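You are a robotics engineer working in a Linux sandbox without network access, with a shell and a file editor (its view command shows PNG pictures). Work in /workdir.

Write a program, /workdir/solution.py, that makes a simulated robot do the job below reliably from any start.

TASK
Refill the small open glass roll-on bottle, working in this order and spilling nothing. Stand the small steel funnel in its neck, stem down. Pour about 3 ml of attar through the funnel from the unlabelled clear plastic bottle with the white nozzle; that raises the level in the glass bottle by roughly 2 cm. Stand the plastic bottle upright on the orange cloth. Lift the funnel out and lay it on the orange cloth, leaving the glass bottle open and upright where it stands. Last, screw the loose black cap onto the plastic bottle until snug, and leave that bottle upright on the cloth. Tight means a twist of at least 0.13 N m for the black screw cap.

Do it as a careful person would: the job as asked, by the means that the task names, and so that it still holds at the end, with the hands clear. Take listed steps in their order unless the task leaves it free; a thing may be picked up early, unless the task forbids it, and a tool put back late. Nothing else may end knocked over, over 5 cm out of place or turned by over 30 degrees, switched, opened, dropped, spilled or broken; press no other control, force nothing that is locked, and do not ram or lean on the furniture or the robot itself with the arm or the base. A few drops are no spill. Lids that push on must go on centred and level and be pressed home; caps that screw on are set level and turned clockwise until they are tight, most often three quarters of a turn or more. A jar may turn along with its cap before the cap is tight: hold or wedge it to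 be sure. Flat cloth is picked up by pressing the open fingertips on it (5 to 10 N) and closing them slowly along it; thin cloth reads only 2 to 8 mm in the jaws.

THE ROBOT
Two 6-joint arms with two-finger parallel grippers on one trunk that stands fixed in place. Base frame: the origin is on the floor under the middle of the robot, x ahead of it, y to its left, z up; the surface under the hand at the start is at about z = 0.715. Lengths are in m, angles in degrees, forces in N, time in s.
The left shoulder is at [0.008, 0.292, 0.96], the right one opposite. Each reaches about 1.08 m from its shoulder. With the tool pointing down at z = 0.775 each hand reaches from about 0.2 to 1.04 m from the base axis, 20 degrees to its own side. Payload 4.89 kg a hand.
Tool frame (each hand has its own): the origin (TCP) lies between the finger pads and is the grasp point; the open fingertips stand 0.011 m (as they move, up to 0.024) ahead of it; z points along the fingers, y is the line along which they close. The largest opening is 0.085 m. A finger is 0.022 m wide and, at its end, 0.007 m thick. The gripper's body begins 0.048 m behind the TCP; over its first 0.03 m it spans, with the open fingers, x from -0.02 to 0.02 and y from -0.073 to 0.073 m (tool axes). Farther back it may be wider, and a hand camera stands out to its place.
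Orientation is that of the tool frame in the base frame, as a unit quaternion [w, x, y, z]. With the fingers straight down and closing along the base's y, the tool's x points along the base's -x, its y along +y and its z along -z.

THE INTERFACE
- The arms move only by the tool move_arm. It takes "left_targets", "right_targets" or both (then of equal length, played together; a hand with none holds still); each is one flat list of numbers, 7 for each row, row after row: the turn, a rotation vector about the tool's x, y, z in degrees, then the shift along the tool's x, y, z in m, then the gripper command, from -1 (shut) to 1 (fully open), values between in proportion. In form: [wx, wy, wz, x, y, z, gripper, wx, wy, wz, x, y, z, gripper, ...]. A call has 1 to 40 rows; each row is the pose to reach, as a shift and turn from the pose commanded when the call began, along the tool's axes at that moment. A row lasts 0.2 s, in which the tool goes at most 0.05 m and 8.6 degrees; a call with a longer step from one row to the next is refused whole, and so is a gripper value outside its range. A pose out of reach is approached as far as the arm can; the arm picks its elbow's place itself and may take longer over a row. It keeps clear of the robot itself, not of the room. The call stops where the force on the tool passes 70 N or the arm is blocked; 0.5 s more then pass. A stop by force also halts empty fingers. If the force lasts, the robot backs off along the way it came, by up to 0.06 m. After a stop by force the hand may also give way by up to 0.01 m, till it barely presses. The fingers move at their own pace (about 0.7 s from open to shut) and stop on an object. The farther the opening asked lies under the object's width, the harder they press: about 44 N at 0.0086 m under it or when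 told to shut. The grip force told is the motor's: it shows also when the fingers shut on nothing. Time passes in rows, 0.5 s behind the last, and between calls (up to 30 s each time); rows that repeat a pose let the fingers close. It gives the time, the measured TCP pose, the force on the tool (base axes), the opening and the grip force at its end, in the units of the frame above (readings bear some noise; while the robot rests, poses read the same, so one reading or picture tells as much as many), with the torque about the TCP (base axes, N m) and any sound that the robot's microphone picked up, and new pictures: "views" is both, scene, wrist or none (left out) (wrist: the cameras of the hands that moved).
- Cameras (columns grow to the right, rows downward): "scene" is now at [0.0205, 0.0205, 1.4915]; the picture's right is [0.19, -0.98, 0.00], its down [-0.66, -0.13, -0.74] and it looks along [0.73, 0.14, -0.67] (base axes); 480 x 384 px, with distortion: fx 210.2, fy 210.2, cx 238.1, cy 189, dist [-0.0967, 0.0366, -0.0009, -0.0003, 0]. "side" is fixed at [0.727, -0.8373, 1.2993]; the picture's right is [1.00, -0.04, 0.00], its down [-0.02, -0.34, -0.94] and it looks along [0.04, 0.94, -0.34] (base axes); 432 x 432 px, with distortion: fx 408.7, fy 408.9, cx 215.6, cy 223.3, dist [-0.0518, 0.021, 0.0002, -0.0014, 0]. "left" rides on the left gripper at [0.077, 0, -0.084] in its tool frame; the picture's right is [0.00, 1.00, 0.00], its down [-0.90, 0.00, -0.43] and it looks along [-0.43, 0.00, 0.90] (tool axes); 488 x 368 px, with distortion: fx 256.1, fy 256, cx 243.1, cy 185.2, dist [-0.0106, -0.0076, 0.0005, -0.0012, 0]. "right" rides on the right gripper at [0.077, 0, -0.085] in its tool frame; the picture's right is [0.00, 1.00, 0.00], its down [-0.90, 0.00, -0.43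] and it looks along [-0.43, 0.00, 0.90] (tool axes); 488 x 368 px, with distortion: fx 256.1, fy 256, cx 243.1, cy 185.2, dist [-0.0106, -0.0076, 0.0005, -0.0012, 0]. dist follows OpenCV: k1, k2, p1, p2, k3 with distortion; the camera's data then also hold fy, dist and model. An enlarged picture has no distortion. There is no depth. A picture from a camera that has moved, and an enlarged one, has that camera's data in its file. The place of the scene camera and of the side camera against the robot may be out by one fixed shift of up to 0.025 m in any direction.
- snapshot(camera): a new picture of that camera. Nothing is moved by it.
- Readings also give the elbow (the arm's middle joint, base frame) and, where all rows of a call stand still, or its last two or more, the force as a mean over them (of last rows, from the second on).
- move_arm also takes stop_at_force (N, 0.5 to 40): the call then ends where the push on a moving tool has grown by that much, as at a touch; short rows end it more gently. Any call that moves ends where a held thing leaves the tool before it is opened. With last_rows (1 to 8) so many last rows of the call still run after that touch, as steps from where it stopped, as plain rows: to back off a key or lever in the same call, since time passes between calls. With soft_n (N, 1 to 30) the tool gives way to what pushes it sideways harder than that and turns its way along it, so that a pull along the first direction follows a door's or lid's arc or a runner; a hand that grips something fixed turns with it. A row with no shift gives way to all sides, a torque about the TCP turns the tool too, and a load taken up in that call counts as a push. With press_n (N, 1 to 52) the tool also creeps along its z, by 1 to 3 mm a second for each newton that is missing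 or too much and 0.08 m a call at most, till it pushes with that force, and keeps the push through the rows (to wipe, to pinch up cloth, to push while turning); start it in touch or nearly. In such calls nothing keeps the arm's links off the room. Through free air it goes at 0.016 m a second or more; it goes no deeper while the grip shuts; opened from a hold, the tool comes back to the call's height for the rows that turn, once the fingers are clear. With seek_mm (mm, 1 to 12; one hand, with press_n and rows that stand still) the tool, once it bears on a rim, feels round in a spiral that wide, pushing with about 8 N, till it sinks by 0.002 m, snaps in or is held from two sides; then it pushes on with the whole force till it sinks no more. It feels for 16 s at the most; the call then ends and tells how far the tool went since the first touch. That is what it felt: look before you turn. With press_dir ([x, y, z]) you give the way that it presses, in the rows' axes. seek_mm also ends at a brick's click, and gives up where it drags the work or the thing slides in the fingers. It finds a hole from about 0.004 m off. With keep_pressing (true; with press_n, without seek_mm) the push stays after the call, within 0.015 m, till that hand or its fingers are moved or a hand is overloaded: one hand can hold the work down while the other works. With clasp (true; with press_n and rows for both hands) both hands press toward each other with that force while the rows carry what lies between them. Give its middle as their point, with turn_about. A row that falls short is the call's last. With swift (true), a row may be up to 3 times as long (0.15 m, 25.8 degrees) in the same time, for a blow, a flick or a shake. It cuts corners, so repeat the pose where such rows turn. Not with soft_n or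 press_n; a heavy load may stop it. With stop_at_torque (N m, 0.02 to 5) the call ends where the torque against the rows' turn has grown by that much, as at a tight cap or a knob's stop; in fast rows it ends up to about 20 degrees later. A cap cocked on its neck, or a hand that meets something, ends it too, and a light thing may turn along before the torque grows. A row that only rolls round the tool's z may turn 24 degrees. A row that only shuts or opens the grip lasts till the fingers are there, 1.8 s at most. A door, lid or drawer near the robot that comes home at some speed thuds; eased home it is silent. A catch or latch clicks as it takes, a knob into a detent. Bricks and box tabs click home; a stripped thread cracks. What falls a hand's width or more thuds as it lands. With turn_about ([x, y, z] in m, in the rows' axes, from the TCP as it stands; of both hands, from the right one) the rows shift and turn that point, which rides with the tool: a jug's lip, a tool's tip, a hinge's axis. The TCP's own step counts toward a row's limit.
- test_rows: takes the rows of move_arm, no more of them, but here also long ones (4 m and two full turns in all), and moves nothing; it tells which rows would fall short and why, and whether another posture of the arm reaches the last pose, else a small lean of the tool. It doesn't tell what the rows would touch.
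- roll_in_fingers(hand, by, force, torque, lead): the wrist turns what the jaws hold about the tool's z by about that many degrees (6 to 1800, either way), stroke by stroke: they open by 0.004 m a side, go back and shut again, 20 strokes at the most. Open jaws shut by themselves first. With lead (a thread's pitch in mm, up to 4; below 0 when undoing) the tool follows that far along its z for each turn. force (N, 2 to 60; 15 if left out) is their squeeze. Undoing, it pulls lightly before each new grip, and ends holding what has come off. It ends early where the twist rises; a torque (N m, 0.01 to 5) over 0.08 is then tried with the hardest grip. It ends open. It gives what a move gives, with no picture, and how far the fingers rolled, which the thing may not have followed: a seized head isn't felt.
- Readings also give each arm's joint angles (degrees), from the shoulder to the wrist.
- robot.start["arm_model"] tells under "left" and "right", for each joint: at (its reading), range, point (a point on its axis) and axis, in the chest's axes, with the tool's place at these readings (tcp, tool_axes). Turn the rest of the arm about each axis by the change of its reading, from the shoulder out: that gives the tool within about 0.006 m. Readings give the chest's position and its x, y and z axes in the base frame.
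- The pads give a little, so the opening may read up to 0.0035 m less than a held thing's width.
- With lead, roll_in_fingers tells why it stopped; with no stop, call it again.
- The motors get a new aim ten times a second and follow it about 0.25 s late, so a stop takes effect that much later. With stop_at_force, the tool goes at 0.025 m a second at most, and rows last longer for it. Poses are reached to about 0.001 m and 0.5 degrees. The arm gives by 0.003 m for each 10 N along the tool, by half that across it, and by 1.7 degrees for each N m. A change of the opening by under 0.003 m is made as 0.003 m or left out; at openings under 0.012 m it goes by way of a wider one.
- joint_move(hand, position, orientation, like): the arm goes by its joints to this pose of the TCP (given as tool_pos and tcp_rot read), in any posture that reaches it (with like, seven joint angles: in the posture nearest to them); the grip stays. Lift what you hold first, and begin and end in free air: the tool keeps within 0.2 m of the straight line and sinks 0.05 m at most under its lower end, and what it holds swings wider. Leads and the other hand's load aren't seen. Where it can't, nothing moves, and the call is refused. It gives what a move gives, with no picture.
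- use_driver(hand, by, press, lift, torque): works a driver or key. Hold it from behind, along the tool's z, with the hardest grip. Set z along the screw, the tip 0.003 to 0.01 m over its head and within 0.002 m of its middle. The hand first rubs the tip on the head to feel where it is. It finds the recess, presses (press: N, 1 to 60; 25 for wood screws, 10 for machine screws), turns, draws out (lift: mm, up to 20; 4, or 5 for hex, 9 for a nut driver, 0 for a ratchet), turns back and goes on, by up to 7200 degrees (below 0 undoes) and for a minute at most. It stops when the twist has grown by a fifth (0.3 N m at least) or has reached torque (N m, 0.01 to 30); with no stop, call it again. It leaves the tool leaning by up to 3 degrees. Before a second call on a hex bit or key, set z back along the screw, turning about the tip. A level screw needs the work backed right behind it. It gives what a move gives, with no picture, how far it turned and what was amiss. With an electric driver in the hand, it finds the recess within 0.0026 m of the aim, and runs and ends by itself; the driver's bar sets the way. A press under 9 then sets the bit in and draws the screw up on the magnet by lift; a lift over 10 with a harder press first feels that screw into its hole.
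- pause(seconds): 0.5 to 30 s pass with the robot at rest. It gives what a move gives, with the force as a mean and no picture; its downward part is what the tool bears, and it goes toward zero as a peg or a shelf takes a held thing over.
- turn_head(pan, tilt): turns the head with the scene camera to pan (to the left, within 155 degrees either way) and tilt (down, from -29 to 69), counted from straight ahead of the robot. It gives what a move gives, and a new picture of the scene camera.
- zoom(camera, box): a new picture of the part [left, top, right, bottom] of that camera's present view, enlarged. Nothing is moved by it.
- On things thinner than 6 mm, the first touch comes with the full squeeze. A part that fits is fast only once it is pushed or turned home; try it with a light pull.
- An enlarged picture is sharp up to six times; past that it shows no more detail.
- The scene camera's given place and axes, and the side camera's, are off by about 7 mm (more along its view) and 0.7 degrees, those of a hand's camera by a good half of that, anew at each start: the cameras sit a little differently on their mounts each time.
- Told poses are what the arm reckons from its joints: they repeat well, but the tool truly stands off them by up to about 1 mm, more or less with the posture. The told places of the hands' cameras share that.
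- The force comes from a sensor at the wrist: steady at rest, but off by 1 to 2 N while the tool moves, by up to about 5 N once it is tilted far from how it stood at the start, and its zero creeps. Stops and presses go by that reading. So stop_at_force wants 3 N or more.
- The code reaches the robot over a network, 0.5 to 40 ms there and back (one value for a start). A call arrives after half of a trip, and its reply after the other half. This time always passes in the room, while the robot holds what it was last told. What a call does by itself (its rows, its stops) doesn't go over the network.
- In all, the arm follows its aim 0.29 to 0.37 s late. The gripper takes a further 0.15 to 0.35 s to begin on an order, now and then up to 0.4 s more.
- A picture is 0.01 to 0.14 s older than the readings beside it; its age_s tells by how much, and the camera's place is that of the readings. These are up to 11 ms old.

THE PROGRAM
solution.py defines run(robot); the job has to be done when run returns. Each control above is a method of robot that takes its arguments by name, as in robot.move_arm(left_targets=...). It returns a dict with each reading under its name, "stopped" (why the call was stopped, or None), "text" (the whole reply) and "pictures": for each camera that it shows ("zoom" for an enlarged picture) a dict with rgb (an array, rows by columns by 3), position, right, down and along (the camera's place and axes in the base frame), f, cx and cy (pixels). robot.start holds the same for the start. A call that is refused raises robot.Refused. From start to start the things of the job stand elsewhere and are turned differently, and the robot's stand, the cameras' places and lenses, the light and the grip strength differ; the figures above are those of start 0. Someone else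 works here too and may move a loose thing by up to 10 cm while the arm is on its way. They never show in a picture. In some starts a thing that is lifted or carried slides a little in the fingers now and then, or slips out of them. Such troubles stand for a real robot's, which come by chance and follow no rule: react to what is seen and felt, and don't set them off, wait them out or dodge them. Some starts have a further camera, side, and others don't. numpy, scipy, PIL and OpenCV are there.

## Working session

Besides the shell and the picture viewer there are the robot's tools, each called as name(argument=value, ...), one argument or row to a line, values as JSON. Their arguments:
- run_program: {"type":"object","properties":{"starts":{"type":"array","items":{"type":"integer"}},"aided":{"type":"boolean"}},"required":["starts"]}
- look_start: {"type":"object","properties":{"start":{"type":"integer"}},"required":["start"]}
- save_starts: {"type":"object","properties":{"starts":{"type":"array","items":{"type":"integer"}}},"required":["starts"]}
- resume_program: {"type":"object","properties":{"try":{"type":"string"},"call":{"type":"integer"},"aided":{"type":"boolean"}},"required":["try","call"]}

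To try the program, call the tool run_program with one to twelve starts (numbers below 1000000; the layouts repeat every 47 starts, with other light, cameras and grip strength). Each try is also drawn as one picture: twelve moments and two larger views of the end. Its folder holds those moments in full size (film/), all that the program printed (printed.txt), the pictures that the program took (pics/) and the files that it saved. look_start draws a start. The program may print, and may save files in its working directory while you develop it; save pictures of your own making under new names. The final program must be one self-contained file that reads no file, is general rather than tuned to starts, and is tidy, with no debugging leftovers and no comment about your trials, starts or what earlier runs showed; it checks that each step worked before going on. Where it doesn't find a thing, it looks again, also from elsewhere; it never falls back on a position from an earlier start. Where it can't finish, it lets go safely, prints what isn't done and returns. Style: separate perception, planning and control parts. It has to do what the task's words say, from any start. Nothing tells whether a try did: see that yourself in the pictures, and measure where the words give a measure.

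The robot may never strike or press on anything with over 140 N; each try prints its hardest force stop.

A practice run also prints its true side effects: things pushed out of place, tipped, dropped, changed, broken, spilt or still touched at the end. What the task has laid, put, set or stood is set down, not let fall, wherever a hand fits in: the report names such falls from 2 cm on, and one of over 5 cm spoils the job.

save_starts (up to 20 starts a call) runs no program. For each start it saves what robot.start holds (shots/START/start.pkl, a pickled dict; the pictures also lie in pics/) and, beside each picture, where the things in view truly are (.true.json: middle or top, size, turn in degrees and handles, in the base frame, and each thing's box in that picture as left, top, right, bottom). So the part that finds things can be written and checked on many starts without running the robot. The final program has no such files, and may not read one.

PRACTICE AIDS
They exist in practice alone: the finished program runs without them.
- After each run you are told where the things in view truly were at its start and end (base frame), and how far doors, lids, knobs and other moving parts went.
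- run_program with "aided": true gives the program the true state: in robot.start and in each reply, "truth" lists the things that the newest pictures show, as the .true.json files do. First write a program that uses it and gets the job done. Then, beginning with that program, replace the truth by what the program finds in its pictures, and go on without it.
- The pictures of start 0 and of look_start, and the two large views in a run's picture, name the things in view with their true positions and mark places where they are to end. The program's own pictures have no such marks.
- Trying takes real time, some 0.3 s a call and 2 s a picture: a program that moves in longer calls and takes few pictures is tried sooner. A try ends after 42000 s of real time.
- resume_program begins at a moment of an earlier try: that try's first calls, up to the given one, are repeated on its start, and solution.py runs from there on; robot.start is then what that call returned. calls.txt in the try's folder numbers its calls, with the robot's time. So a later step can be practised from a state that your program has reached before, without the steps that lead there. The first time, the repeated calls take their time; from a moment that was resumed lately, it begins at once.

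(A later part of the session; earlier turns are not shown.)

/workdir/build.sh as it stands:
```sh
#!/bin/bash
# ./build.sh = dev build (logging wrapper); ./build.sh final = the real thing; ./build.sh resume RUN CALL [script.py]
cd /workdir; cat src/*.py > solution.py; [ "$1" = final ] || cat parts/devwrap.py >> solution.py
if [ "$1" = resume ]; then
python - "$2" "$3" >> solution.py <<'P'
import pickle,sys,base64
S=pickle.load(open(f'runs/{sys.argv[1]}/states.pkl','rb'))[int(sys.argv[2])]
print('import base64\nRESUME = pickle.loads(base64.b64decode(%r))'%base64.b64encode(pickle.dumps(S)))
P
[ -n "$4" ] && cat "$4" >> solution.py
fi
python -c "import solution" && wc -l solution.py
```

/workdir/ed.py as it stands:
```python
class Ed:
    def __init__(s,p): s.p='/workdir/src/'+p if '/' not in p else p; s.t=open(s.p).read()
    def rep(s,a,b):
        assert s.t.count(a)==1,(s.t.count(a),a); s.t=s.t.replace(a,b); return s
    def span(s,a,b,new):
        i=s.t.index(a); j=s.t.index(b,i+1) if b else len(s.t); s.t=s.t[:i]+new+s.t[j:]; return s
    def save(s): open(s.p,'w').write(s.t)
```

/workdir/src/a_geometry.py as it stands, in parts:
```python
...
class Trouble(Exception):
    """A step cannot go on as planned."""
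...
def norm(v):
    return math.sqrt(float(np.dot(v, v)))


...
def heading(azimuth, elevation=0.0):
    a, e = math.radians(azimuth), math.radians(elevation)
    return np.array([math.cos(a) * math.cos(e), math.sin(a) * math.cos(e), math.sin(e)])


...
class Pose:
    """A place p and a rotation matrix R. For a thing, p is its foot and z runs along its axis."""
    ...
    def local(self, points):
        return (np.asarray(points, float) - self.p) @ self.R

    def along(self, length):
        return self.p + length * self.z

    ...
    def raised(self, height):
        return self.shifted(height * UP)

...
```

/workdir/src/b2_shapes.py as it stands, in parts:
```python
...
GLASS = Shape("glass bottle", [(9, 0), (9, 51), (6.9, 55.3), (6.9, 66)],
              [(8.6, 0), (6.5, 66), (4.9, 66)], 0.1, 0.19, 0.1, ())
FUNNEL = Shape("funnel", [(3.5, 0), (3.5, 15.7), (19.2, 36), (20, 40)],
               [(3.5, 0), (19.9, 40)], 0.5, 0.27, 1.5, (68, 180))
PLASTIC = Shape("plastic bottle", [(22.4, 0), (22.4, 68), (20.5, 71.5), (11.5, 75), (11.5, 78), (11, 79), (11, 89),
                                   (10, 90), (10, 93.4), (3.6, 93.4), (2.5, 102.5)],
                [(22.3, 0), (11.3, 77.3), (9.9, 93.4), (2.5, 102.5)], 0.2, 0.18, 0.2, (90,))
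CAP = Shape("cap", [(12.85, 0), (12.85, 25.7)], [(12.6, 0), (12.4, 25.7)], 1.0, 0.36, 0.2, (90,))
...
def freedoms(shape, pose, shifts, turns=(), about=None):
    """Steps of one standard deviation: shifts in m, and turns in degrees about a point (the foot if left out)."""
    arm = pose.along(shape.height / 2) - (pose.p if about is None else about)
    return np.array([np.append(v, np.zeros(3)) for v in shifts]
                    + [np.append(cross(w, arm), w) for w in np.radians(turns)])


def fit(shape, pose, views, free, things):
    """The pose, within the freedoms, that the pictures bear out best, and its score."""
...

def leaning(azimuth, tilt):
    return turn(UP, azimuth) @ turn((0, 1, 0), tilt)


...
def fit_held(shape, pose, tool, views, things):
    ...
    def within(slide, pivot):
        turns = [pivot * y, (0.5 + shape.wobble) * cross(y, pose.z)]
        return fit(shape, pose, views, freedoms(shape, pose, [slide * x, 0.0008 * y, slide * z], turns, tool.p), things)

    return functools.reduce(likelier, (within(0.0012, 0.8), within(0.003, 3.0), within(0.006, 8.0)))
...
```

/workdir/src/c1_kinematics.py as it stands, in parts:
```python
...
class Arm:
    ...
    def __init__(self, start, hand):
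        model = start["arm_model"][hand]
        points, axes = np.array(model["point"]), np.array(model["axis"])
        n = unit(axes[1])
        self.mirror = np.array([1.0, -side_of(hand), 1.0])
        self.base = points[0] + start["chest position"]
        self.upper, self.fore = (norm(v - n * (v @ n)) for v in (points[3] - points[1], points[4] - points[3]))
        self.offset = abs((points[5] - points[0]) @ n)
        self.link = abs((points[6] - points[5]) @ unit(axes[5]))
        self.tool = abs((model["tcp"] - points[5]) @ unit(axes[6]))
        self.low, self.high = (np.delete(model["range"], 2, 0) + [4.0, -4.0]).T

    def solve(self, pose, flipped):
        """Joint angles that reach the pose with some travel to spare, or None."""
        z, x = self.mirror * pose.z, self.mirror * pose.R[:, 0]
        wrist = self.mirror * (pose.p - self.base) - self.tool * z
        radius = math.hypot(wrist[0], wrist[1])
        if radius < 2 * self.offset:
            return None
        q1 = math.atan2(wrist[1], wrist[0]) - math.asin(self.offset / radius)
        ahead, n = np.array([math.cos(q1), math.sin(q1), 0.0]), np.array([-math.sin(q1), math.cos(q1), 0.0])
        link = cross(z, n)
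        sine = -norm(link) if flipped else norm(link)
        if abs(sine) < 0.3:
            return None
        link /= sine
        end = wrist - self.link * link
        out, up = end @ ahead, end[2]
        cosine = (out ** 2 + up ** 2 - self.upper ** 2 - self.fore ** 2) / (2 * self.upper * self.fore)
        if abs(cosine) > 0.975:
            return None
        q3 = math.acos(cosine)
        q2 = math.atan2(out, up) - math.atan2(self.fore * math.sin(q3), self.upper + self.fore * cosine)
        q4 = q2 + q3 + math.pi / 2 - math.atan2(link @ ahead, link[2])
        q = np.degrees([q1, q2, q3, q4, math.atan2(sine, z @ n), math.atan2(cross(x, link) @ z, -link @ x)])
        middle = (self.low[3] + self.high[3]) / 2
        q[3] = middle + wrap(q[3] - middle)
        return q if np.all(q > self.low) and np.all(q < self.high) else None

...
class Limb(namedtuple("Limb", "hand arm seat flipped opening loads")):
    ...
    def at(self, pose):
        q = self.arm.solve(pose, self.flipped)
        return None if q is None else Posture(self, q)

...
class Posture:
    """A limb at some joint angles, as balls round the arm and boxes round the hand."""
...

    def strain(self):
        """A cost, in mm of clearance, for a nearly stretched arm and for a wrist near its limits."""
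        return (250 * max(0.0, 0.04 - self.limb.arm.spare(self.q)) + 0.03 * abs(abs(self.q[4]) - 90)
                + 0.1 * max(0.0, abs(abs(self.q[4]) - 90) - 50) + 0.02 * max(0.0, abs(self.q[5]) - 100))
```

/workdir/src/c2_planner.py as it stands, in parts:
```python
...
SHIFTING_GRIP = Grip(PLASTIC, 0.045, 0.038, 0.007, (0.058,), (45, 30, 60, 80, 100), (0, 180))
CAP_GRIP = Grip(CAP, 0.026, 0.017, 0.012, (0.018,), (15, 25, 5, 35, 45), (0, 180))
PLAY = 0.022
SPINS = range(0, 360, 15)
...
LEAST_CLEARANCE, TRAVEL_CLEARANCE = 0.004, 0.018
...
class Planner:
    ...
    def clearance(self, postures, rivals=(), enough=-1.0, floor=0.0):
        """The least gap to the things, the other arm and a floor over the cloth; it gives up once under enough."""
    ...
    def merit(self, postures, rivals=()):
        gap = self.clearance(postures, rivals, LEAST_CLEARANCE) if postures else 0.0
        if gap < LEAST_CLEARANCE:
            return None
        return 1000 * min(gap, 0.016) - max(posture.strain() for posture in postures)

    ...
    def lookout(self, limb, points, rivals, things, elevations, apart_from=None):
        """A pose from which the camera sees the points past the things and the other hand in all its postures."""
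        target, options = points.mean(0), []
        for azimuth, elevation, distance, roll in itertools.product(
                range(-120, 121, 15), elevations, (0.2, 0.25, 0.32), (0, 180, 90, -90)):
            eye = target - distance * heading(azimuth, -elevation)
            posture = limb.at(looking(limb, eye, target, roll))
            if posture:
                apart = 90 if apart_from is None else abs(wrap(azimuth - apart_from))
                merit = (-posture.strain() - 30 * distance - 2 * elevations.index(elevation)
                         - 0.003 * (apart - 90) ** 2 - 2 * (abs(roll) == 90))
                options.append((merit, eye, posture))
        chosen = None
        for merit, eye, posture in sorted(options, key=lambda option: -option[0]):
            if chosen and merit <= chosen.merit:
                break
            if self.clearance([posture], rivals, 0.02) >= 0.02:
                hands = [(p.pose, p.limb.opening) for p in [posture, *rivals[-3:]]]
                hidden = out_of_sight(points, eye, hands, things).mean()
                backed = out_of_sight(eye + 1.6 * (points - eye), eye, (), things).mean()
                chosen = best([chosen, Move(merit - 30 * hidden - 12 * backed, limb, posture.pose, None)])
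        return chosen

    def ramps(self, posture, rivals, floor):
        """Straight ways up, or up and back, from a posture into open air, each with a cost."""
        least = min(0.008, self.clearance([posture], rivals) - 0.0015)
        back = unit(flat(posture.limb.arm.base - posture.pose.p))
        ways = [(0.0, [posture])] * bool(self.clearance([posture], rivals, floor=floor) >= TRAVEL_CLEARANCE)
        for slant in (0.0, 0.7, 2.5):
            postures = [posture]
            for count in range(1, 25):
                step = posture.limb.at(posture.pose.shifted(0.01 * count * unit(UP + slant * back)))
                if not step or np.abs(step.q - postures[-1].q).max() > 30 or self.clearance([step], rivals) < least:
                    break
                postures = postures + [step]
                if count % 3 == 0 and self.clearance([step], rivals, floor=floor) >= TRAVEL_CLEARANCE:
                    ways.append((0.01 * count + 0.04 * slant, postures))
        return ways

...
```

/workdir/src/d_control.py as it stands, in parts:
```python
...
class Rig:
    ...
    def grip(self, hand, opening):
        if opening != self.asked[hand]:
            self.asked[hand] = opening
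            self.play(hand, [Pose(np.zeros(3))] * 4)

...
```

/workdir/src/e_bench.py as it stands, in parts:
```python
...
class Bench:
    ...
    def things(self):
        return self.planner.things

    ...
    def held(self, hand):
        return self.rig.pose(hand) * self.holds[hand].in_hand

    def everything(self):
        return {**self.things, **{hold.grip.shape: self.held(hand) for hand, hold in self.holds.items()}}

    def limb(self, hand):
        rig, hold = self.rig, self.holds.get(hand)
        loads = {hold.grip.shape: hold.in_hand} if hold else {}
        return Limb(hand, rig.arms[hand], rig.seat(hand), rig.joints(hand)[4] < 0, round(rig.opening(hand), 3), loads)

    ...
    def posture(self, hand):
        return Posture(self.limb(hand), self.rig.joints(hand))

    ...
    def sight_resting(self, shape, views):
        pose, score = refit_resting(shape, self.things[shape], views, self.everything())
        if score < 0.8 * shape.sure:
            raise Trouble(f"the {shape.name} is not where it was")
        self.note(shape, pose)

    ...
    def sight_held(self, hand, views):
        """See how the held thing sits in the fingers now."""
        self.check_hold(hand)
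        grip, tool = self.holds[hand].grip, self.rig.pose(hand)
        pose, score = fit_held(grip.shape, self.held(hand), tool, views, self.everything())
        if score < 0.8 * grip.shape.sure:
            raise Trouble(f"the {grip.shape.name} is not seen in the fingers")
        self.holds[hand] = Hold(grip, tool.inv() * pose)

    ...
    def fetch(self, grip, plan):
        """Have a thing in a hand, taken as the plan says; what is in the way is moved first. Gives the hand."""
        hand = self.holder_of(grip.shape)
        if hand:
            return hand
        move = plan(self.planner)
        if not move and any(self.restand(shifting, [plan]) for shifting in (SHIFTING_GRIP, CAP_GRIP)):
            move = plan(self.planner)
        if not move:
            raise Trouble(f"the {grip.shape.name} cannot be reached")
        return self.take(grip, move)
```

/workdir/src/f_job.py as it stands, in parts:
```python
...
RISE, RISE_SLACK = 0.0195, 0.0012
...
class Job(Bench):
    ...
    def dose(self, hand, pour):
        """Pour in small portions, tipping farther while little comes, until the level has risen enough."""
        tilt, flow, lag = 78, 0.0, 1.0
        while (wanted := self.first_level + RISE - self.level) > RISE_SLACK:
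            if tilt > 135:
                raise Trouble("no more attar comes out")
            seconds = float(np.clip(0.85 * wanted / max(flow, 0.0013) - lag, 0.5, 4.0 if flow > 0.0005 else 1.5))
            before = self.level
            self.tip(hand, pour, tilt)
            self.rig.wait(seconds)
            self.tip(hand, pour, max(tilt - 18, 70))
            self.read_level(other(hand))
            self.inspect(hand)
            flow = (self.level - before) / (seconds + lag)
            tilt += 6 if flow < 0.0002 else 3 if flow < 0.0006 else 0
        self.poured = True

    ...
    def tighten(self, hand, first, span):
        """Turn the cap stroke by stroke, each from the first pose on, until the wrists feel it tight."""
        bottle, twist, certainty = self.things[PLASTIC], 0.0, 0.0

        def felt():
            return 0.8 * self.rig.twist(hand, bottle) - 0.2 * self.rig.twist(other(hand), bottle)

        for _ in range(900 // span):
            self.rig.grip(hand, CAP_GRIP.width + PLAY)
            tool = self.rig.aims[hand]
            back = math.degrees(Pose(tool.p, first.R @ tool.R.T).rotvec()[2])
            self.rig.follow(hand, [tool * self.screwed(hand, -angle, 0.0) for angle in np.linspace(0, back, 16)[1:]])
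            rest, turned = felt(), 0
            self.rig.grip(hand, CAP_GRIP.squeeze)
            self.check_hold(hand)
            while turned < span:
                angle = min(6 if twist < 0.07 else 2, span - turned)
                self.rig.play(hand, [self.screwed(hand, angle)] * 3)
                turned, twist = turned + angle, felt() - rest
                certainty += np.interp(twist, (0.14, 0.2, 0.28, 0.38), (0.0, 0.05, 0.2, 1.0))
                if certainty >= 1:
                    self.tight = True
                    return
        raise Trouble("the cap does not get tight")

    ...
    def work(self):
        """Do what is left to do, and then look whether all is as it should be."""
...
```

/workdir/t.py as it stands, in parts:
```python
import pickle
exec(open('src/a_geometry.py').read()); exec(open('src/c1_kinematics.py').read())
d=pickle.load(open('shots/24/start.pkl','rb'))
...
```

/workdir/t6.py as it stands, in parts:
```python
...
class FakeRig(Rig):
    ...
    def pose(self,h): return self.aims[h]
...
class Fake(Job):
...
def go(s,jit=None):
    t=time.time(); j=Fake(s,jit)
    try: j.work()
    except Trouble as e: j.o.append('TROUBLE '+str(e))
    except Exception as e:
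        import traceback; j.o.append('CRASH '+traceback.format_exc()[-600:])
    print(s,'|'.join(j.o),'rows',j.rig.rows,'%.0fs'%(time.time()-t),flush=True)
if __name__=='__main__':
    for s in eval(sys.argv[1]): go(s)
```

View /workdir/v/m.png

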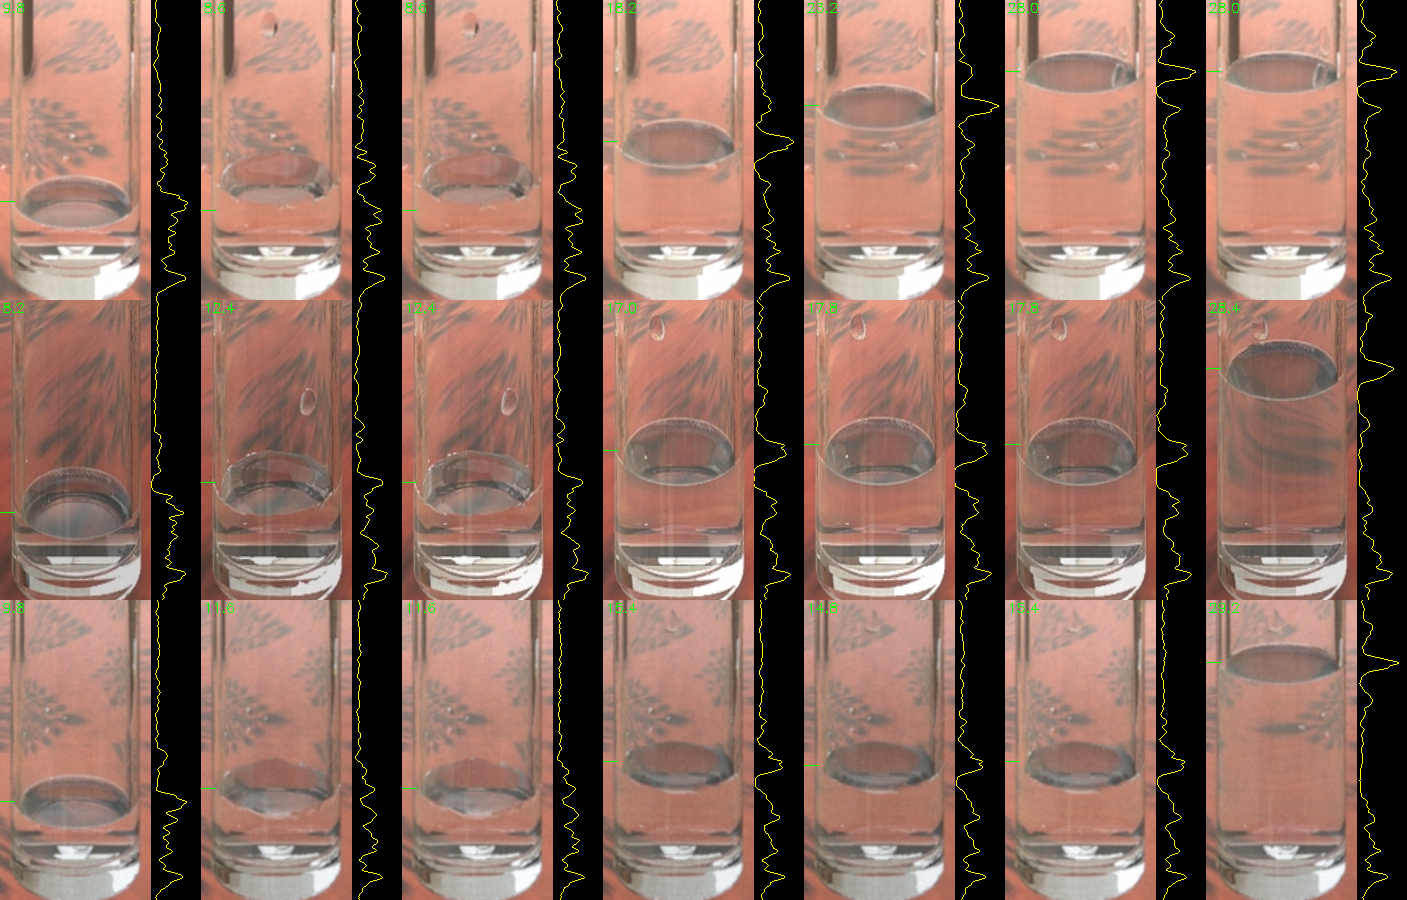

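```bash
cd /workdir && export OMP_NUM_THREADS=1 OPENBLAS_NUM_THREADS=1 && python - <<'E'
from ed import Ed
Ed('b2_shapes.py').rep('''        return fit(shape, pose, views, freedoms(shape, pose, [slide * x, 0.0008 * y, slide * z], turns, tool.p), things)
''','''        free = freedoms(shape, pose, [slide * x, 0.0008 * y, slide * z], turns, tool.p)
        seen, score = fit(shape, pose, views, free, things)
        return seen, score / (1 + (norm(seen.at(pose.local(tool.p)) - tool.p) / 0.015) ** 4)
''').save()
Ed('c1_kinematics.py').rep('''(np.delete(model["range"], 2, 0) + [4.0, -4.0]).T''','''np.delete(model["range"], 2, 0).T''') \
.rep('"""Joint angles that reach the pose with some travel to spare, or None."""','"""Joint angles that reach the pose, or None."""') \
.rep('if abs(sine) < 0.3:','if abs(sine) < 0.15:').rep('if abs(cosine) > 0.975:','if abs(cosine) > 0.998:') \
.rep('''    def strain(self):''','''    def easy(self):
        """Whether the joints have travel to spare for corrections."""
        q, arm = self.q, self.limb.arm
        return q[2] > 13 and 17 < abs(q[4]) < 163 and np.all(q > arm.low + 5) and np.all(q < arm.high - 5)

    def strain(self):''').save()
Ed('c2_planner.py').rep('''        gap = self.clearance(postures, rivals, LEAST_CLEARANCE) if postures else 0.0
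        if gap < LEAST_CLEARANCE:
            return None
''','''        if not postures or not all(posture.easy() for posture in postures):
            return None
        gap = self.clearance(postures, rivals, LEAST_CLEARANCE)
        if gap < LEAST_CLEARANCE:
            return None
''').rep('''            if posture:
                apart''','''            if posture and posture.easy():
                apart''').rep('''PLAY = 0.022''','''CAP_SHIFTING_GRIP = CAP_GRIP._replace(pitches=(25, 45, 55, 65))
PLAY = 0.022''').save()
Ed('e_bench.py').rep('(SHIFTING_GRIP, CAP_GRIP)','(SHIFTING_GRIP, CAP_SHIFTING_GRIP)').rep('''        if score < 0.8 * shape.sure:
            raise Trouble(f"the {shape.name} is not where''','''        if not credible(shape, pose, score, self.things[shape]):
            raise Trouble(f"the {shape.name} is not where''').rep('''        if score < 0.8 * grip.shape.sure:''','''        if not credible(grip.shape, pose, score, self.held(hand)):''').save()
Ed('b2_shapes.py').rep('''def leaning(''','''def credible(shape, pose, score, expected):
    """Whether a fit shows the thing; less proof will do where it is just as expected."""
    middle = shape.height / 2
    return score > shape.sure * np.interp(norm(pose.along(middle) - expected.along(middle)), (0.0015, 0.004), (0.6, 0.85))


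def leaning(''').save()
Ed('f_job.py').rep('''min(6 if twist < 0.07 else 2, span - turned)''','''min(6 if twist < 0.07 else 2 if twist < 0.15 else 1, span - turned)''') \
.rep('''            tilt += 6 if flow < 0.0002 else 3 if flow < 0.0006 else 0
''','''            tilt += 6 if abs(flow) < 0.0002 else 3 if flow < 0.0006 else 0
''').rep('''            seconds = float(''','''            if flow * (0.5 + lag) > wanted + RISE_SLACK:
                tilt -= 3
            seconds = float(''').save()
E
cat > t8.py <<'E'
"""python t8.py RANGE : offline job on layouts with one thing moved by up to 10 cm."""
import sys
exec(open('t6.py').read().replace("if __name__=='__main__':","if 0:"))
def jitter(seed):
    r=np.random.default_rng(seed)
    def jit(things,C):
        sh=[FUNNEL,PLASTIC,CAP,GLASS][seed%4]
        while True:
            p=things[sh].p+r.uniform(.02,.1)*heading(r.uniform(0,360))
            if np.all(np.abs(p-C)[:2]<(.11,.18)) and all(norm(p-o.p)>sh.radius+k.radius+.02 for k,o in things.items() if k is not sh): break
        things[sh]=Pose(p,things[sh].R); print('moved',sh.name[:3],np.round(p[:2],3),end=' ')
    return jit
for s in eval(sys.argv[1]): go(s%47,jitter(s))
E
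./build.sh; (timeout 570 python t8.py 'range(0,60,2)' > t6a.txt 2>&1 & timeout 570 python t8.py 'range(1,60,2)' > t6b.txt 2>&1; wait); cat t6a.txt t6b.txt | wc -l;  cat t6a.txt t6b.txt | grep -E "TROUBLE|RESTAND|CRASH"
```

```text
1931 solution.py
58
moved fun [ 0.906 -0.09 ] 12 F l-30/45 m32|P lF-30/80^ m15|put40|RESTAND|P r11/45 m45|put29|F l-15/45 m21|put25|C l-14/25 m16|P rF44/88^ m9|span30 rows 1239 24s
moved fun [ 0.959 -0.117] 24 F r14/45 m32|P lF-30/80^ m16|put-975|F l-14/35 m22|put-990|RESTAND|RESTAND|TROUBLE the cap cannot be reached rows 816 53s
moved cap [0.887 0.031] 26 RESTAND|P l-14/45 m56|put40|F l-30/45 m31|P rF17/80^ m16|put47|F r14/45 m24|put32|C l-45/14 m21|P rF29/88^ m10|span90 rows 1225 16s
moved gla [0.869 0.109] 11 F r14/45 m32|P lF-59/80^ m2|TROUBLE the left hand has no clear way out rows 341 3s
moved pla [1.05  0.018] 25 F r44/45 m31|RESTAND|P l-14/59 m33|put23|P lF-18/80^ m16|put30|F r14/45 m28|put18|C r75/35 m7|P lF-50/88^ m11|span30 rows 1184 26s
moved gla [0.842 0.226] 43 F r14/45 m32|RESTAND|P l0/29 m41|put27|P lF-19/80^ m16|put48|F r30/44 m27|put34|C l-59/14 m23|P rF24/88^ m10|span90 rows 1280 32s
```

```bash
cd /workdir && export OMP_NUM_THREADS=1 OPENBLAS_NUM_THREADS=1 && sed -i 's/pitches=(25, 45, 55, 65)/pitches=(25, 15, 45, 5, 35, 55, 65)/' src/c2_planner.py && cat > t7.py <<'E'
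import sys, traceback
sys.argv=['x','[]']
exec(open('t8.py').read())
j=Fake(11,jitter(11))
try: j.work()
except Trouble as e:
    traceback.print_exc(limit=-4)
    print(j.o, {k.name:v.p.round(3) for k,v in j.everything().items()})
    p=j.posture('left'); print(p.q.round(), p.pose.p, j.planner.clearance([p]))
    for h in np.arange(0,.1,.01):
        s=p.limb.at(p.pose.raised(h)); print(h, s and (j.planner.clearance([s]).round(4), s.q.round()))
E
python t7.py 2>&1 | tail -30
```

```text
Traceback (most recent call last):
  File "<string>", line 1764, in work
  File "<string>", line 1599, in pour
  File "<string>", line 1277, in go
  File "<string>", line 1285, in park
Trouble: the left hand has no clear way out
moved gla [0.869 0.109] ['F r14/45 m32', 'P lF-59/80^ m2'] {'glass bottle': array([0.869, 0.109, 0.845]), 'cap': array([0.893, 0.056, 0.845]), 'funnel': array([0.869, 0.109, 0.896]), 'plastic bottle': array([0.909, 0.161, 0.87 ])}
[ -7.  63.  42.  -9. -25. -22.] [0.90555317 0.16697008 0.91721554] 0.010756078849658918
0.0 (np.float64(0.0108), array([ -7.,  63.,  42.,  -9., -25., -22.]))
0.01 (np.float64(0.0076), array([ -7.,  62.,  42., -10., -25., -22.]))
0.02 (np.float64(0.0076), array([ -7.,  62.,  41., -11., -25., -22.]))
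0.03 (np.float64(0.0079), array([ -7.,  61.,  41., -12., -25., -22.]))
0.04 (np.float64(0.0108), array([ -7.,  61.,  40., -13., -25., -22.]))
0.05 (np.float64(0.019), array([ -7.,  61.,  39., -14., -25., -22.]))
0.06 (np.float64(0.0236), array([ -7.,  60.,  39., -15., -25., -22.]))
0.07 (np.float64(0.024), array([ -7.,  60.,  38., -17., -25., -22.]))
0.08 (np.float64(0.0277), array([ -7.,  60.,  37., -18., -25., -22.]))
0.09 (np.float64(0.034), array([ -7.,  59.,  36., -19., -25., -22.]))
```

```bash
cd /workdir && export OMP_NUM_THREADS=1 OPENBLAS_NUM_THREADS=1 && python - <<'E'
from ed import Ed
Ed('c2_planner.py').rep('least = min(0.008, self.clearance([posture], rivals) - 0.0015)','least = min(0.003, self.clearance([posture], rivals) - 0.0015)') \
.rep('''            postures = [posture]
            for count''','''            postures, tightest = [posture], 0.01
            for count''').rep('''                if not step or np.abs(step.q - postures[-1].q).max() > 30 or self.clearance([step], rivals) < least:
                    break
                postures = postures + [step]
''','''                if not step or np.abs(step.q - postures[-1].q).max() > 30:
                    break
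                postures, tightest = postures + [step], min(tightest, self.clearance([step], rivals))
                if tightest < least:
                    break
''').rep('ways.append((0.01 * count + 0.04 * slant, postures))','ways.append((0.01 * count + 0.04 * slant + 40 * (0.01 - tightest), postures))').save()
E
./build.sh; (timeout 570 python t8.py '[24,11]+list(range(60,130,2))' > t6a.txt 2>&1 & timeout 570 python t8.py 'range(61,130,2)' > t6b.txt 2>&1; wait); cat t6a.txt t6b.txt | wc -l;  cat t6a.txt t6b.txt | grep -E "TROUBLE|RESTAND|CRASH"
```

```text
1933 solution.py
55
moved fun [ 0.959 -0.117] 24 F r14/45 m32|P lF-30/80^ m16|put-975|F l-14/35 m22|put-990|RESTAND|RESTAND|C l0/14 m21|put21|C l-32/35 m13|P rF33/88^ m9|span30 rows 1207 67s
moved cap [0.822 0.061] 43 F r14/45 m32|RESTAND|P l-14/29 m41|put26|P rF25/80^ m16|put52|F l-15/45 m27|put39|C l-45/14 m27|P rF39/88^ m12|span90 rows 1197 32s
moved pla [0.965 0.027] 22 F r14/45 m32|RESTAND|P l-14/29 m35|put23|P lF-6/80^ m17|put40|F r14/45 m27|put29|C l-30/5 m18|P rF31/88^ m10|span90 rows 1208 29s
moved pla [1.039 0.157] 15 F l-14/45 m32|RESTAND|RESTAND|TROUBLE the plastic bottle cannot be reached rows 206 16s
```

```bash
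cd /workdir && cp -r src bak/026
./build.sh
```

```text
1933 solution.py
```

run_program(
  starts=[55,3,6,9,13,16,19,21,25,32],
  aided=true,
)

```text
start 55: the program ran to its end; ended at 771 s after 296 calls; force stops 0; side effects: none; picture: runs/026_start55/film.png
truly, at the start (base frame, m): small steel funnel middle [0.96, -0.188, 0.865], turned 128.0 degrees; roll-on bottle middle [0.889, 0.022, 0.878], turned 145.0 degrees; cloth-covered stand middle [0.971, -0.037, 0.78], turned -90.0 degrees; plain plastic bottle middle [0.944, 0.074, 0.891], turned -72.0 degrees; orange cloth top [0.975, -0.045, 0.845], turned -90.0 degrees
truly, at the end (base frame, m): small steel funnel middle [0.999, 0.066, 0.857], turned -78.0 degrees; roll-on bottle middle [0.889, 0.022, 0.878], turned 145.0 degrees; cloth-covered stand middle [0.971, -0.037, 0.78], turned -90.0 degrees; plain plastic bottle middle [0.898, -0.114, 0.891], turned -47.0 degrees; orange cloth top [0.975, -0.045, 0.845], turned -90.0 degrees
truly, parts that move: syringe plunger slides from 0 (shut) to 58 (open) mm: -0 at the start, -0 to -0 on the way, -0 at the end; atomiser button slides from 0 (shut) to 6 (open) mm: -0 at the start, -0 to -0 on the way, -0 at the end; oil pump slides from 0 (shut) to 13 (open) mm: -0 at the start, -0 to -0 on the way, -0 at the end
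Trouble: the cap is not where it was.
Trouble: the cap cannot be reached.
Trouble: the cap cannot be reached.
Trouble: the cap cannot be reached.
Trouble: the cap cannot be reached.
Trouble: the cap cannot be reached.
Trouble: the cap cannot be reached.
Trouble: the cap cannot be reached.
Not done, or not seen to be done: screwing the cap on
296 | calls | 147 | pics | 771s | cpu 339

start 3: the program ran to its end; ended at 606 s after 324 calls; force stops 0; side effects: none; picture: runs/026_start3/film.png
truly, at the start (base frame, m): small steel funnel middle [0.848, -0.087, 0.865], turned -16.0 degrees; roll-on bottle middle [0.901, -0.127, 0.878], turned 39.0 degrees; cloth-covered stand middle [0.921, -0.037, 0.78], turned -90.0 degrees; plain plastic bottle middle [0.969, 0.043, 0.891], turned -104.0 degrees; orange cloth top [0.925, -0.045, 0.845], turned -90.0 degrees
truly, at the end (base frame, m): small steel funnel middle [0.932, 0.079, 0.857], turned 148.0 degrees; roll-on bottle middle [0.901, -0.127, 0.878], turned 39.0 degrees; cloth-covered stand middle [0.921, -0.037, 0.78], turned -90.0 degrees; plain plastic bottle middle [0.851, -0.057, 0.891], turned -119.0 degrees; orange cloth top [0.925, -0.045, 0.845], turned -90.0 degrees; black screw cap middle [0.82, 0.33, 0.808], turned -87.0 degrees; black screw cap middle [0.85, 0.42, 0.808], turned -88.0 degrees; black screw cap middle [0.82, 0.51, 0.808], turned -90.0 degrees; attar stock bottle middle [0.82, 0.33, 0.761], turned -87.0 degrees; gold cap middle [0.65, 0.352, 0.73], turned -90.0 degrees; gold cap middle [0.64, 0.381, 0.73], turned -90.0 degrees; gold cap middle [0.625, 0.36, 0.73], turned -90.0 degrees; gold cap middle [0.61, 0.381, 0.73], turned -90.0 degrees; gold cap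 middle [0.6, 0.352, 0.73], turned -90.0 degrees; attar stock bottle middle [0.85, 0.42, 0.761], turned -88.0 degrees; steel cap dish middle [0.625, 0.36, 0.723], turned -90.0 degrees
truly, parts that move: syringe plunger slides from 0 (shut) to 58 (open) mm: -0 at the start, -0 to -0 on the way, -0 at the end; atomiser button slides from 0 (shut) to 6 (open) mm: -0 at the start, -0 to -0 on the way, -0 at the end; oil pump slides from 0 (shut) to 13 (open) mm: -0 at the start, -0 to -0 on the way, -0 at the end
324 | calls | 95 | pics | 606s | cpu 58

start 6: the program ran to its end; ended at 675 s after 353 calls; force stops 0; side effects: none; picture: runs/026_start6/film.png
truly, at the start (base frame, m): small steel funnel middle [0.849, -0.072, 0.865], turned 72.0 degrees; roll-on bottle middle [0.87, -0.014, 0.878], turned 112.0 degrees; cloth-covered stand middle [0.921, 0.013, 0.78], turned -90.0 degrees; plain plastic bottle middle [0.954, 0.152, 0.891], turned -100.0 degrees; orange cloth top [0.925, 0.005, 0.845], turned -90.0 degrees
truly, at the end (base frame, m): small steel funnel middle [0.926, -0.073, 0.857], turned -53.0 degrees; roll-on bottle middle [0.87, -0.014, 0.878], turned 112.0 degrees; cloth-covered stand middle [0.921, 0.013, 0.78], turned -90.0 degrees; plain plastic bottle middle [0.849, 0.129, 0.891], turned -101.0 degrees; orange cloth top [0.925, 0.005, 0.845], turned -90.0 degrees; black screw cap middle [0.849, 0.129, 0.939], turned -178.0 degrees; white nozzle middle [0.849, 0.129, 0.937], turned -101.0 degrees; black screw cap middle [0.82, 0.38, 0.808], turned -87.0 degrees; black screw cap middle [0.85, 0.47, 0.808], turned -88.0 degrees; black screw cap middle [0.82, 0.56, 0.808], turned -90.0 degrees; attar stock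 bottle middle [0.82, 0.38, 0.761], turned -87.0 degrees; gold cap middle [0.65, 0.402, 0.73], turned -90.0 degrees; gold cap middle [0.625, 0.41, 0.73], turned -90.0 degrees; gold cap middle [0.64, 0.431, 0.73], turned -90.0 degrees; roller plug middle [0.637, 0.323, 0.725], turned 81.0 degrees; gold cap middle [0.6, 0.402, 0.73], turned -90.0 degrees
truly, parts that move: syringe plunger slides from 0 (shut) to 58 (open) mm: -0 at the start, -0 to -0 on the way, -0 at the end; atomiser button slides from 0 (shut) to 6 (open) mm: -0 at the start, -0 to -0 on the way, -0 at the end
353 | calls | 95 | pics | 674s | cpu 57

start 9: the program ran to its end; ended at 580 s after 308 calls; force stops 0; side effects: none; picture: runs/026_start9/film.png
truly, at the start (base frame, m): small steel funnel middle [1.019, -0.039, 0.865], turned -51.0 degrees; roll-on bottle middle [0.848, 0.006, 0.878], turned 32.0 degrees; cloth-covered stand middle [0.921, 0.063, 0.78], turned -90.0 degrees; plain plastic bottle middle [0.968, 0.115, 0.891], turned -12.0 degrees; orange cloth top [0.925, 0.055, 0.845], turned -90.0 degrees
truly, at the end (base frame, m): small steel funnel middle [0.903, -0.049, 0.857], turned 179.0 degrees; roll-on bottle middle [0.848, 0.006, 0.878], turned 32.0 degrees; cloth-covered stand middle [0.921, 0.063, 0.78], turned -90.0 degrees; plain plastic bottle middle [0.865, 0.176, 0.891], turned -6.0 degrees; orange cloth top [0.925, 0.055, 0.845], turned -90.0 degrees; atomiser button middle [0.84, -0.34, 0.813], slid to -0.0 (shut 0.0, open 0.006); oil pump middle [0.976, -0.465, 0.904], slid to -0.0 (shut 0.0, open 0.013); small glass beaker middle [0.64, -0.33, 0.744], turned -90.0 degrees; rose water atomiser middle [0.84, -0.34, 0.758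], turned -90.0 degrees; sponge middle [0.66, -0.445, 0.728]; black screw cap middle [0.865, 0.176, 0.939], turned 101.0 degrees; white nozzle middle [0.865, 0.176, 0.937], turned -6.0 degrees
truly, parts that move: syringe plunger slides from 0 (shut) to 58 (open) mm: -0 at the start, -0 to -0 on the way, -0 at the end; atomiser button slides from 0 (shut) to 6 (open) mm: -0 at the start, -0 to -0 on the way, -0 at the end; oil pump slides from 0 (shut) to 13 (open) mm: -0 at the start, -0 to -0 on the way, -0 at the end
308 | calls | 89 | pics | 580s | cpu 65

start 13: the program ran to its end; ended at 626 s after 343 calls; force stops 0; side effects: none; picture: runs/026_start13/film.png
truly, at the start (base frame, m): small steel funnel middle [0.951, -0.204, 0.865], turned 60.0 degrees; roll-on bottle middle [0.871, -0.049, 0.878], turned -119.0 degrees; cloth-covered stand middle [0.921, -0.037, 0.78], turned -90.0 degrees; plain plastic bottle middle [0.944, 0.061, 0.891], turned 79.0 degrees; orange cloth top [0.925, -0.045, 0.845], turned -90.0 degrees
truly, at the end (base frame, m): small steel funnel middle [0.963, 0.044, 0.857], turned 165.0 degrees; roll-on bottle middle [0.871, -0.049, 0.878], turned -119.0 degrees; cloth-covered stand middle [0.921, -0.037, 0.78], turned -90.0 degrees; plain plastic bottle middle [0.865, -0.147, 0.891], turned 109.0 degrees; orange cloth top [0.925, -0.045, 0.845], turned -90.0 degrees; black screw cap middle [0.82, 0.33, 0.808], turned -87.0 degrees; black screw cap middle [0.85, 0.42, 0.808], turned -88.0 degrees; black screw cap middle [0.82, 0.51, 0.808], turned -90.0 degrees; attar stock bottle middle [0.82, 0.33, 0.761], turned -87.0 degrees; gold cap middle [0.65, 0.352, 0.73], turned -90.0 degrees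; gold cap middle [0.64, 0.381, 0.73], turned -90.0 degrees; gold cap middle [0.625, 0.36, 0.73], turned -90.0 degrees; gold cap middle [0.61, 0.381, 0.73], turned -90.0 degrees; gold cap middle [0.6, 0.352, 0.73], turned -90.0 degrees; attar stock bottle middle [0.85, 0.42, 0.761], turned -88.0 degrees; steel cap dish middle [0.625, 0.36, 0.723], turned -90.0 degrees
truly, parts that move: syringe plunger slides from 0 (shut) to 58 (open) mm: -0 at the start, -0 to -0 on the way, -0 at the end; atomiser button slides from 0 (shut) to 6 (open) mm: -0 at the start, -0 to -0 on the way, -0 at the end; oil pump slides from 0 (shut) to 13 (open) mm: -0 at the start, -0 to -0 on the way, -0 at the end
343 | calls | 104 | pics | 626s | cpu 61

start 16: the program ran to its end; ended at 654 s after 335 calls; force stops 0; side effects: none; picture: runs/026_start16/film.png
truly, at the start (base frame, m): small steel funnel middle [0.878, -0.094, 0.863], turned 12.0 degrees; roll-on bottle middle [0.926, -0.005, 0.878], turned -43.0 degrees; cloth-covered stand middle [0.971, 0.013, 0.78], turned -90.0 degrees; plain plastic bottle middle [0.949, 0.14, 0.891], turned 172.0 degrees; orange cloth top [0.975, 0.005, 0.845], turned -90.0 degrees
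truly, at the end (base frame, m): small steel funnel middle [0.897, 0.119, 0.857], turned 146.0 degrees; roll-on bottle middle [0.926, -0.005, 0.878], turned -43.0 degrees; cloth-covered stand middle [0.971, 0.013, 0.78], turned -90.0 degrees; plain plastic bottle middle [0.899, -0.099, 0.891], turned 173.0 degrees; orange cloth top [0.975, 0.005, 0.845], turned -90.0 degrees; atomiser button middle [0.89, -0.39, 0.813], slid to -0.0 (shut 0.0, open 0.006); black screw cap middle [0.899, -0.099, 0.939], turned -157.0 degrees; white nozzle middle [0.899, -0.099, 0.937], turned 173.0 degrees; small glass beaker middle [0.69, -0.38, 0.744], turned -90.0 degrees; oil pump middle [1.026, -0.515, 0.904], slid to -0.0 (shut 0.0, open 0.013); rose water atomiser middle [0.89, -0.39, 0.758], turned -90.0 degrees; sponge middle [0.71, -0.495, 0.728]; tester card middle [0.68, -0.24, 0.715], turned -95.0 degrees
truly, parts that move: syringe plunger slides from 0 (shut) to 58 (open) mm: -0 at the start, -0 to -0 on the way, -0 at the end; atomiser button slides from 0 (shut) to 6 (open) mm: -0 at the start, -0 to -0 on the way, -0 at the end; oil pump slides from 0 (shut) to 13 (open) mm: -0 at the start, -0 to -0 on the way, -0 at the end
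335 | calls | 91 | pics | 654s | cpu 61

start 19: the program ran to its end; ended at 674 s after 325 calls; force stops 0; side effects: none; picture: runs/026_start19/film.png
truly, at the start (base frame, m): small steel funnel middle [0.993, -0.14, 0.865], turned -41.0 degrees; roll-on bottle middle [0.851, 0.057, 0.878], turned -17.0 degrees; cloth-covered stand middle [0.921, 0.013, 0.78], turned -90.0 degrees; plain plastic bottle middle [0.879, 0.114, 0.891], turned 58.0 degrees; orange cloth top [0.925, 0.005, 0.845], turned -90.0 degrees
truly, at the end (base frame, m): small steel funnel middle [0.971, -0.096, 0.857], turned 164.0 degrees; roll-on bottle middle [0.851, 0.057, 0.878], turned -17.0 degrees; cloth-covered stand middle [0.921, 0.013, 0.78], turned -90.0 degrees; plain plastic bottle middle [0.85, 0.012, 0.891], turned 137.0 degrees; orange cloth top [0.925, 0.005, 0.845], turned -90.0 degrees; atomiser button middle [0.84, -0.39, 0.813], slid to -0.0 (shut 0.0, open 0.006); oil pump middle [0.976, -0.515, 0.904], slid to -0.0 (shut 0.0, open 0.013); small glass beaker middle [0.64, -0.38, 0.744], turned -90.0 degrees; rose water atomiser middle [0.84, -0.39, 0.758], turned -90.0 degrees; sponge middle [0.66, -0.495, 0.728]; tester card middle [0.63, -0.24, 0.715], turned -95.0 degrees; black screw cap middle [0.85, 0.012, 0.939], turned -168.0 degrees
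truly, parts that move: syringe plunger slides from 0 (shut) to 58 (open) mm: -0 at the start, -0 to -0 on the way, -0 at the end; atomiser button slides from 0 (shut) to 6 (open) mm: -0 at the start, -0 to -0 on the way, -0 at the end; oil pump slides from 0 (shut) to 13 (open) mm: -0 at the start, -0 to -0 on the way, -0 at the end
325 | calls | 96 | pics | 674s | cpu 139

start 21: the program ran to its end; ended at 703 s after 350 calls; force stops 0; side effects: none; picture: runs/026_start21/film.png
truly, at the start (base frame, m): small steel funnel middle [0.922, -0.128, 0.865], turned -150.0 degrees; roll-on bottle middle [0.899, 0.022, 0.878], turned -77.0 degrees; cloth-covered stand middle [0.971, 0.013, 0.78], turned -90.0 degrees; plain plastic bottle middle [0.977, 0.118, 0.891], turned 84.0 degrees; orange cloth top [0.975, 0.005, 0.845], turned -90.0 degrees
truly, at the end (base frame, m): small steel funnel middle [0.901, 0.123, 0.857], turned 81.0 degrees; roll-on bottle middle [0.899, 0.022, 0.878], turned -77.0 degrees; cloth-covered stand middle [0.971, 0.013, 0.78], turned -90.0 degrees; plain plastic bottle middle [0.922, -0.097, 0.891], turned 99.0 degrees; orange cloth top [0.975, 0.005, 0.845], turned -90.0 degrees
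truly, parts that move: syringe plunger slides from 0 (shut) to 58 (open) mm: -0 at the start, -0 to -0 on the way, -0 at the end; atomiser button slides from 0 (shut) to 6 (open) mm: -0 at the start, -0 to -0 on the way, -0 at the end
Trouble: the cap is not where it was.
Trouble: the cap is not where it was.
Trouble: the cap is not where it was.
Trouble: the cap is not where it was.
Trouble: the cap is not where it was.
Trouble: the cap is not where it was.
Trouble: the cap is not where it was.
Trouble: the cap is not where it was.
Not done, or not seen to be done: screwing the cap on
350 | calls | 167 | pics | 703s | cpu 96

start 25: the program ran to its end; ended at 770 s after 414 calls; force stops 0; side effects: none; picture: runs/026_start25/film.png
truly, at the start (base frame, m): small steel funnel middle [0.886, -0.12, 0.865], turned 68.0 degrees; roll-on bottle middle [0.883, -0.057, 0.878], turned -159.0 degrees; cloth-covered stand middle [0.971, -0.037, 0.78], turned -90.0 degrees; plain plastic bottle middle [1.017, 0.018, 0.891], turned 33.0 degrees; orange cloth top [0.975, -0.045, 0.845], turned -90.0 degrees
truly, at the end (base frame, m): small steel funnel middle [0.946, -0.108, 0.857], turned -86.0 degrees; roll-on bottle middle [0.882, -0.058, 0.878], turned -160.0 degrees; cloth-covered stand middle [0.971, -0.037, 0.78], turned -90.0 degrees; plain plastic bottle middle [0.908, 0.078, 0.891], turned 52.0 degrees; orange cloth top [0.975, -0.045, 0.845], turned -90.0 degrees; black screw cap middle [0.87, 0.33, 0.808], turned -87.0 degrees; black screw cap middle [0.9, 0.42, 0.808], turned -88.0 degrees; black screw cap middle [0.87, 0.51, 0.808], turned -90.0 degrees; black screw cap middle [0.908, 0.078, 0.939], turned 176.0 degrees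; white nozzle middle [0.908, 0.078, 0.937], turned 52.0 degrees; gold cap middle [0.7, 0.352, 0.73], turned -90.0 degrees; gold cap middle [0.69, 0.381, 0.73], turned -90.0 degrees; gold cap middle [0.675, 0.36, 0.73], turned -90.0 degrees; gold cap middle [0.66, 0.381, 0.73], turned -90.0 degrees; gold cap middle [0.65, 0.352, 0.73], turned -90.0 degrees; steel cap dish middle [0.675, 0.36, 0.723], turned -90.0 degrees
truly, parts that move: syringe plunger slides from 0 (shut) to 58 (open) mm: -0 at the start, -0 to -0 on the way, -0 at the end; atomiser button slides from 0 (shut) to 6 (open) mm: -0 at the start, -0 to -0 on the way, -0 at the end; oil pump slides from 0 (shut) to 13 (open) mm: -0 at the start, -0 to -0 on the way, -0 at the end
Trouble: the funnel's stem does not go into the neck.
414 | calls | 123 | pics | 770s | cpu 73

start 32: the program ran to its end; ended at 683 s after 361 calls; force stops 0; side effects: none; picture: runs/026_start32/film.png
truly, at the start (base frame, m): small steel funnel middle [1.061, -0.21, 0.865], turned -43.0 degrees; roll-on bottle middle [0.899, -0.039, 0.878], turned 94.0 degrees; cloth-covered stand middle [0.971, -0.037, 0.78], turned -90.0 degrees; plain plastic bottle middle [0.946, 0.073, 0.891], turned 113.0 degrees; orange cloth top [0.975, -0.045, 0.845], turned -90.0 degrees
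truly, at the end (base frame, m): small steel funnel middle [0.944, -0.111, 0.857], turned -166.0 degrees; roll-on bottle middle [0.899, -0.04, 0.878], turned 94.0 degrees; cloth-covered stand middle [0.971, -0.037, 0.78], turned -90.0 degrees; plain plastic bottle middle [0.908, 0.065, 0.891], turned 119.0 degrees; orange cloth top [0.975, -0.045, 0.845], turned -90.0 degrees; black screw cap middle [0.87, 0.33, 0.808], turned -87.0 degrees; black screw cap middle [0.9, 0.42, 0.808], turned -88.0 degrees; black screw cap middle [0.87, 0.51, 0.808], turned -90.0 degrees; gold cap middle [0.7, 0.352, 0.73], turned -90.0 degrees; gold cap middle [0.69, 0.381, 0.73], turned -90.0 degrees; gold cap middle [0.675, 0.36, 0.73], turned -90.0 degrees; gold cap middle [0.66, 0.381, 0.73], turned -90.0 degrees; gold cap middle [0.65, 0.352, 0.73], turned -90.0 degrees; black screw cap middle [0.908, 0.065, 0.939], turned -179.0 degrees; white nozzle middle [0.908, 0.065, 0.937], turned 119.0 degrees; steel cap dish middle [0.675, 0.36, 0.723], turned -90.0 degrees
truly, parts that move: syringe plunger slides from 0 (shut) to 58 (open) mm: -0 at the start, -0 to -0 on the way, -0 at the end; atomiser button slides from 0 (shut) to 6 (open) mm: -0 at the start, -0 to -0 on the way, -0 at the end; oil pump slides from 0 (shut) to 13 (open) mm: -0 at the start, -0 to -0 on the way, -0 at the end
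361 | calls | 93 | pics | 683s | cpu 59
```

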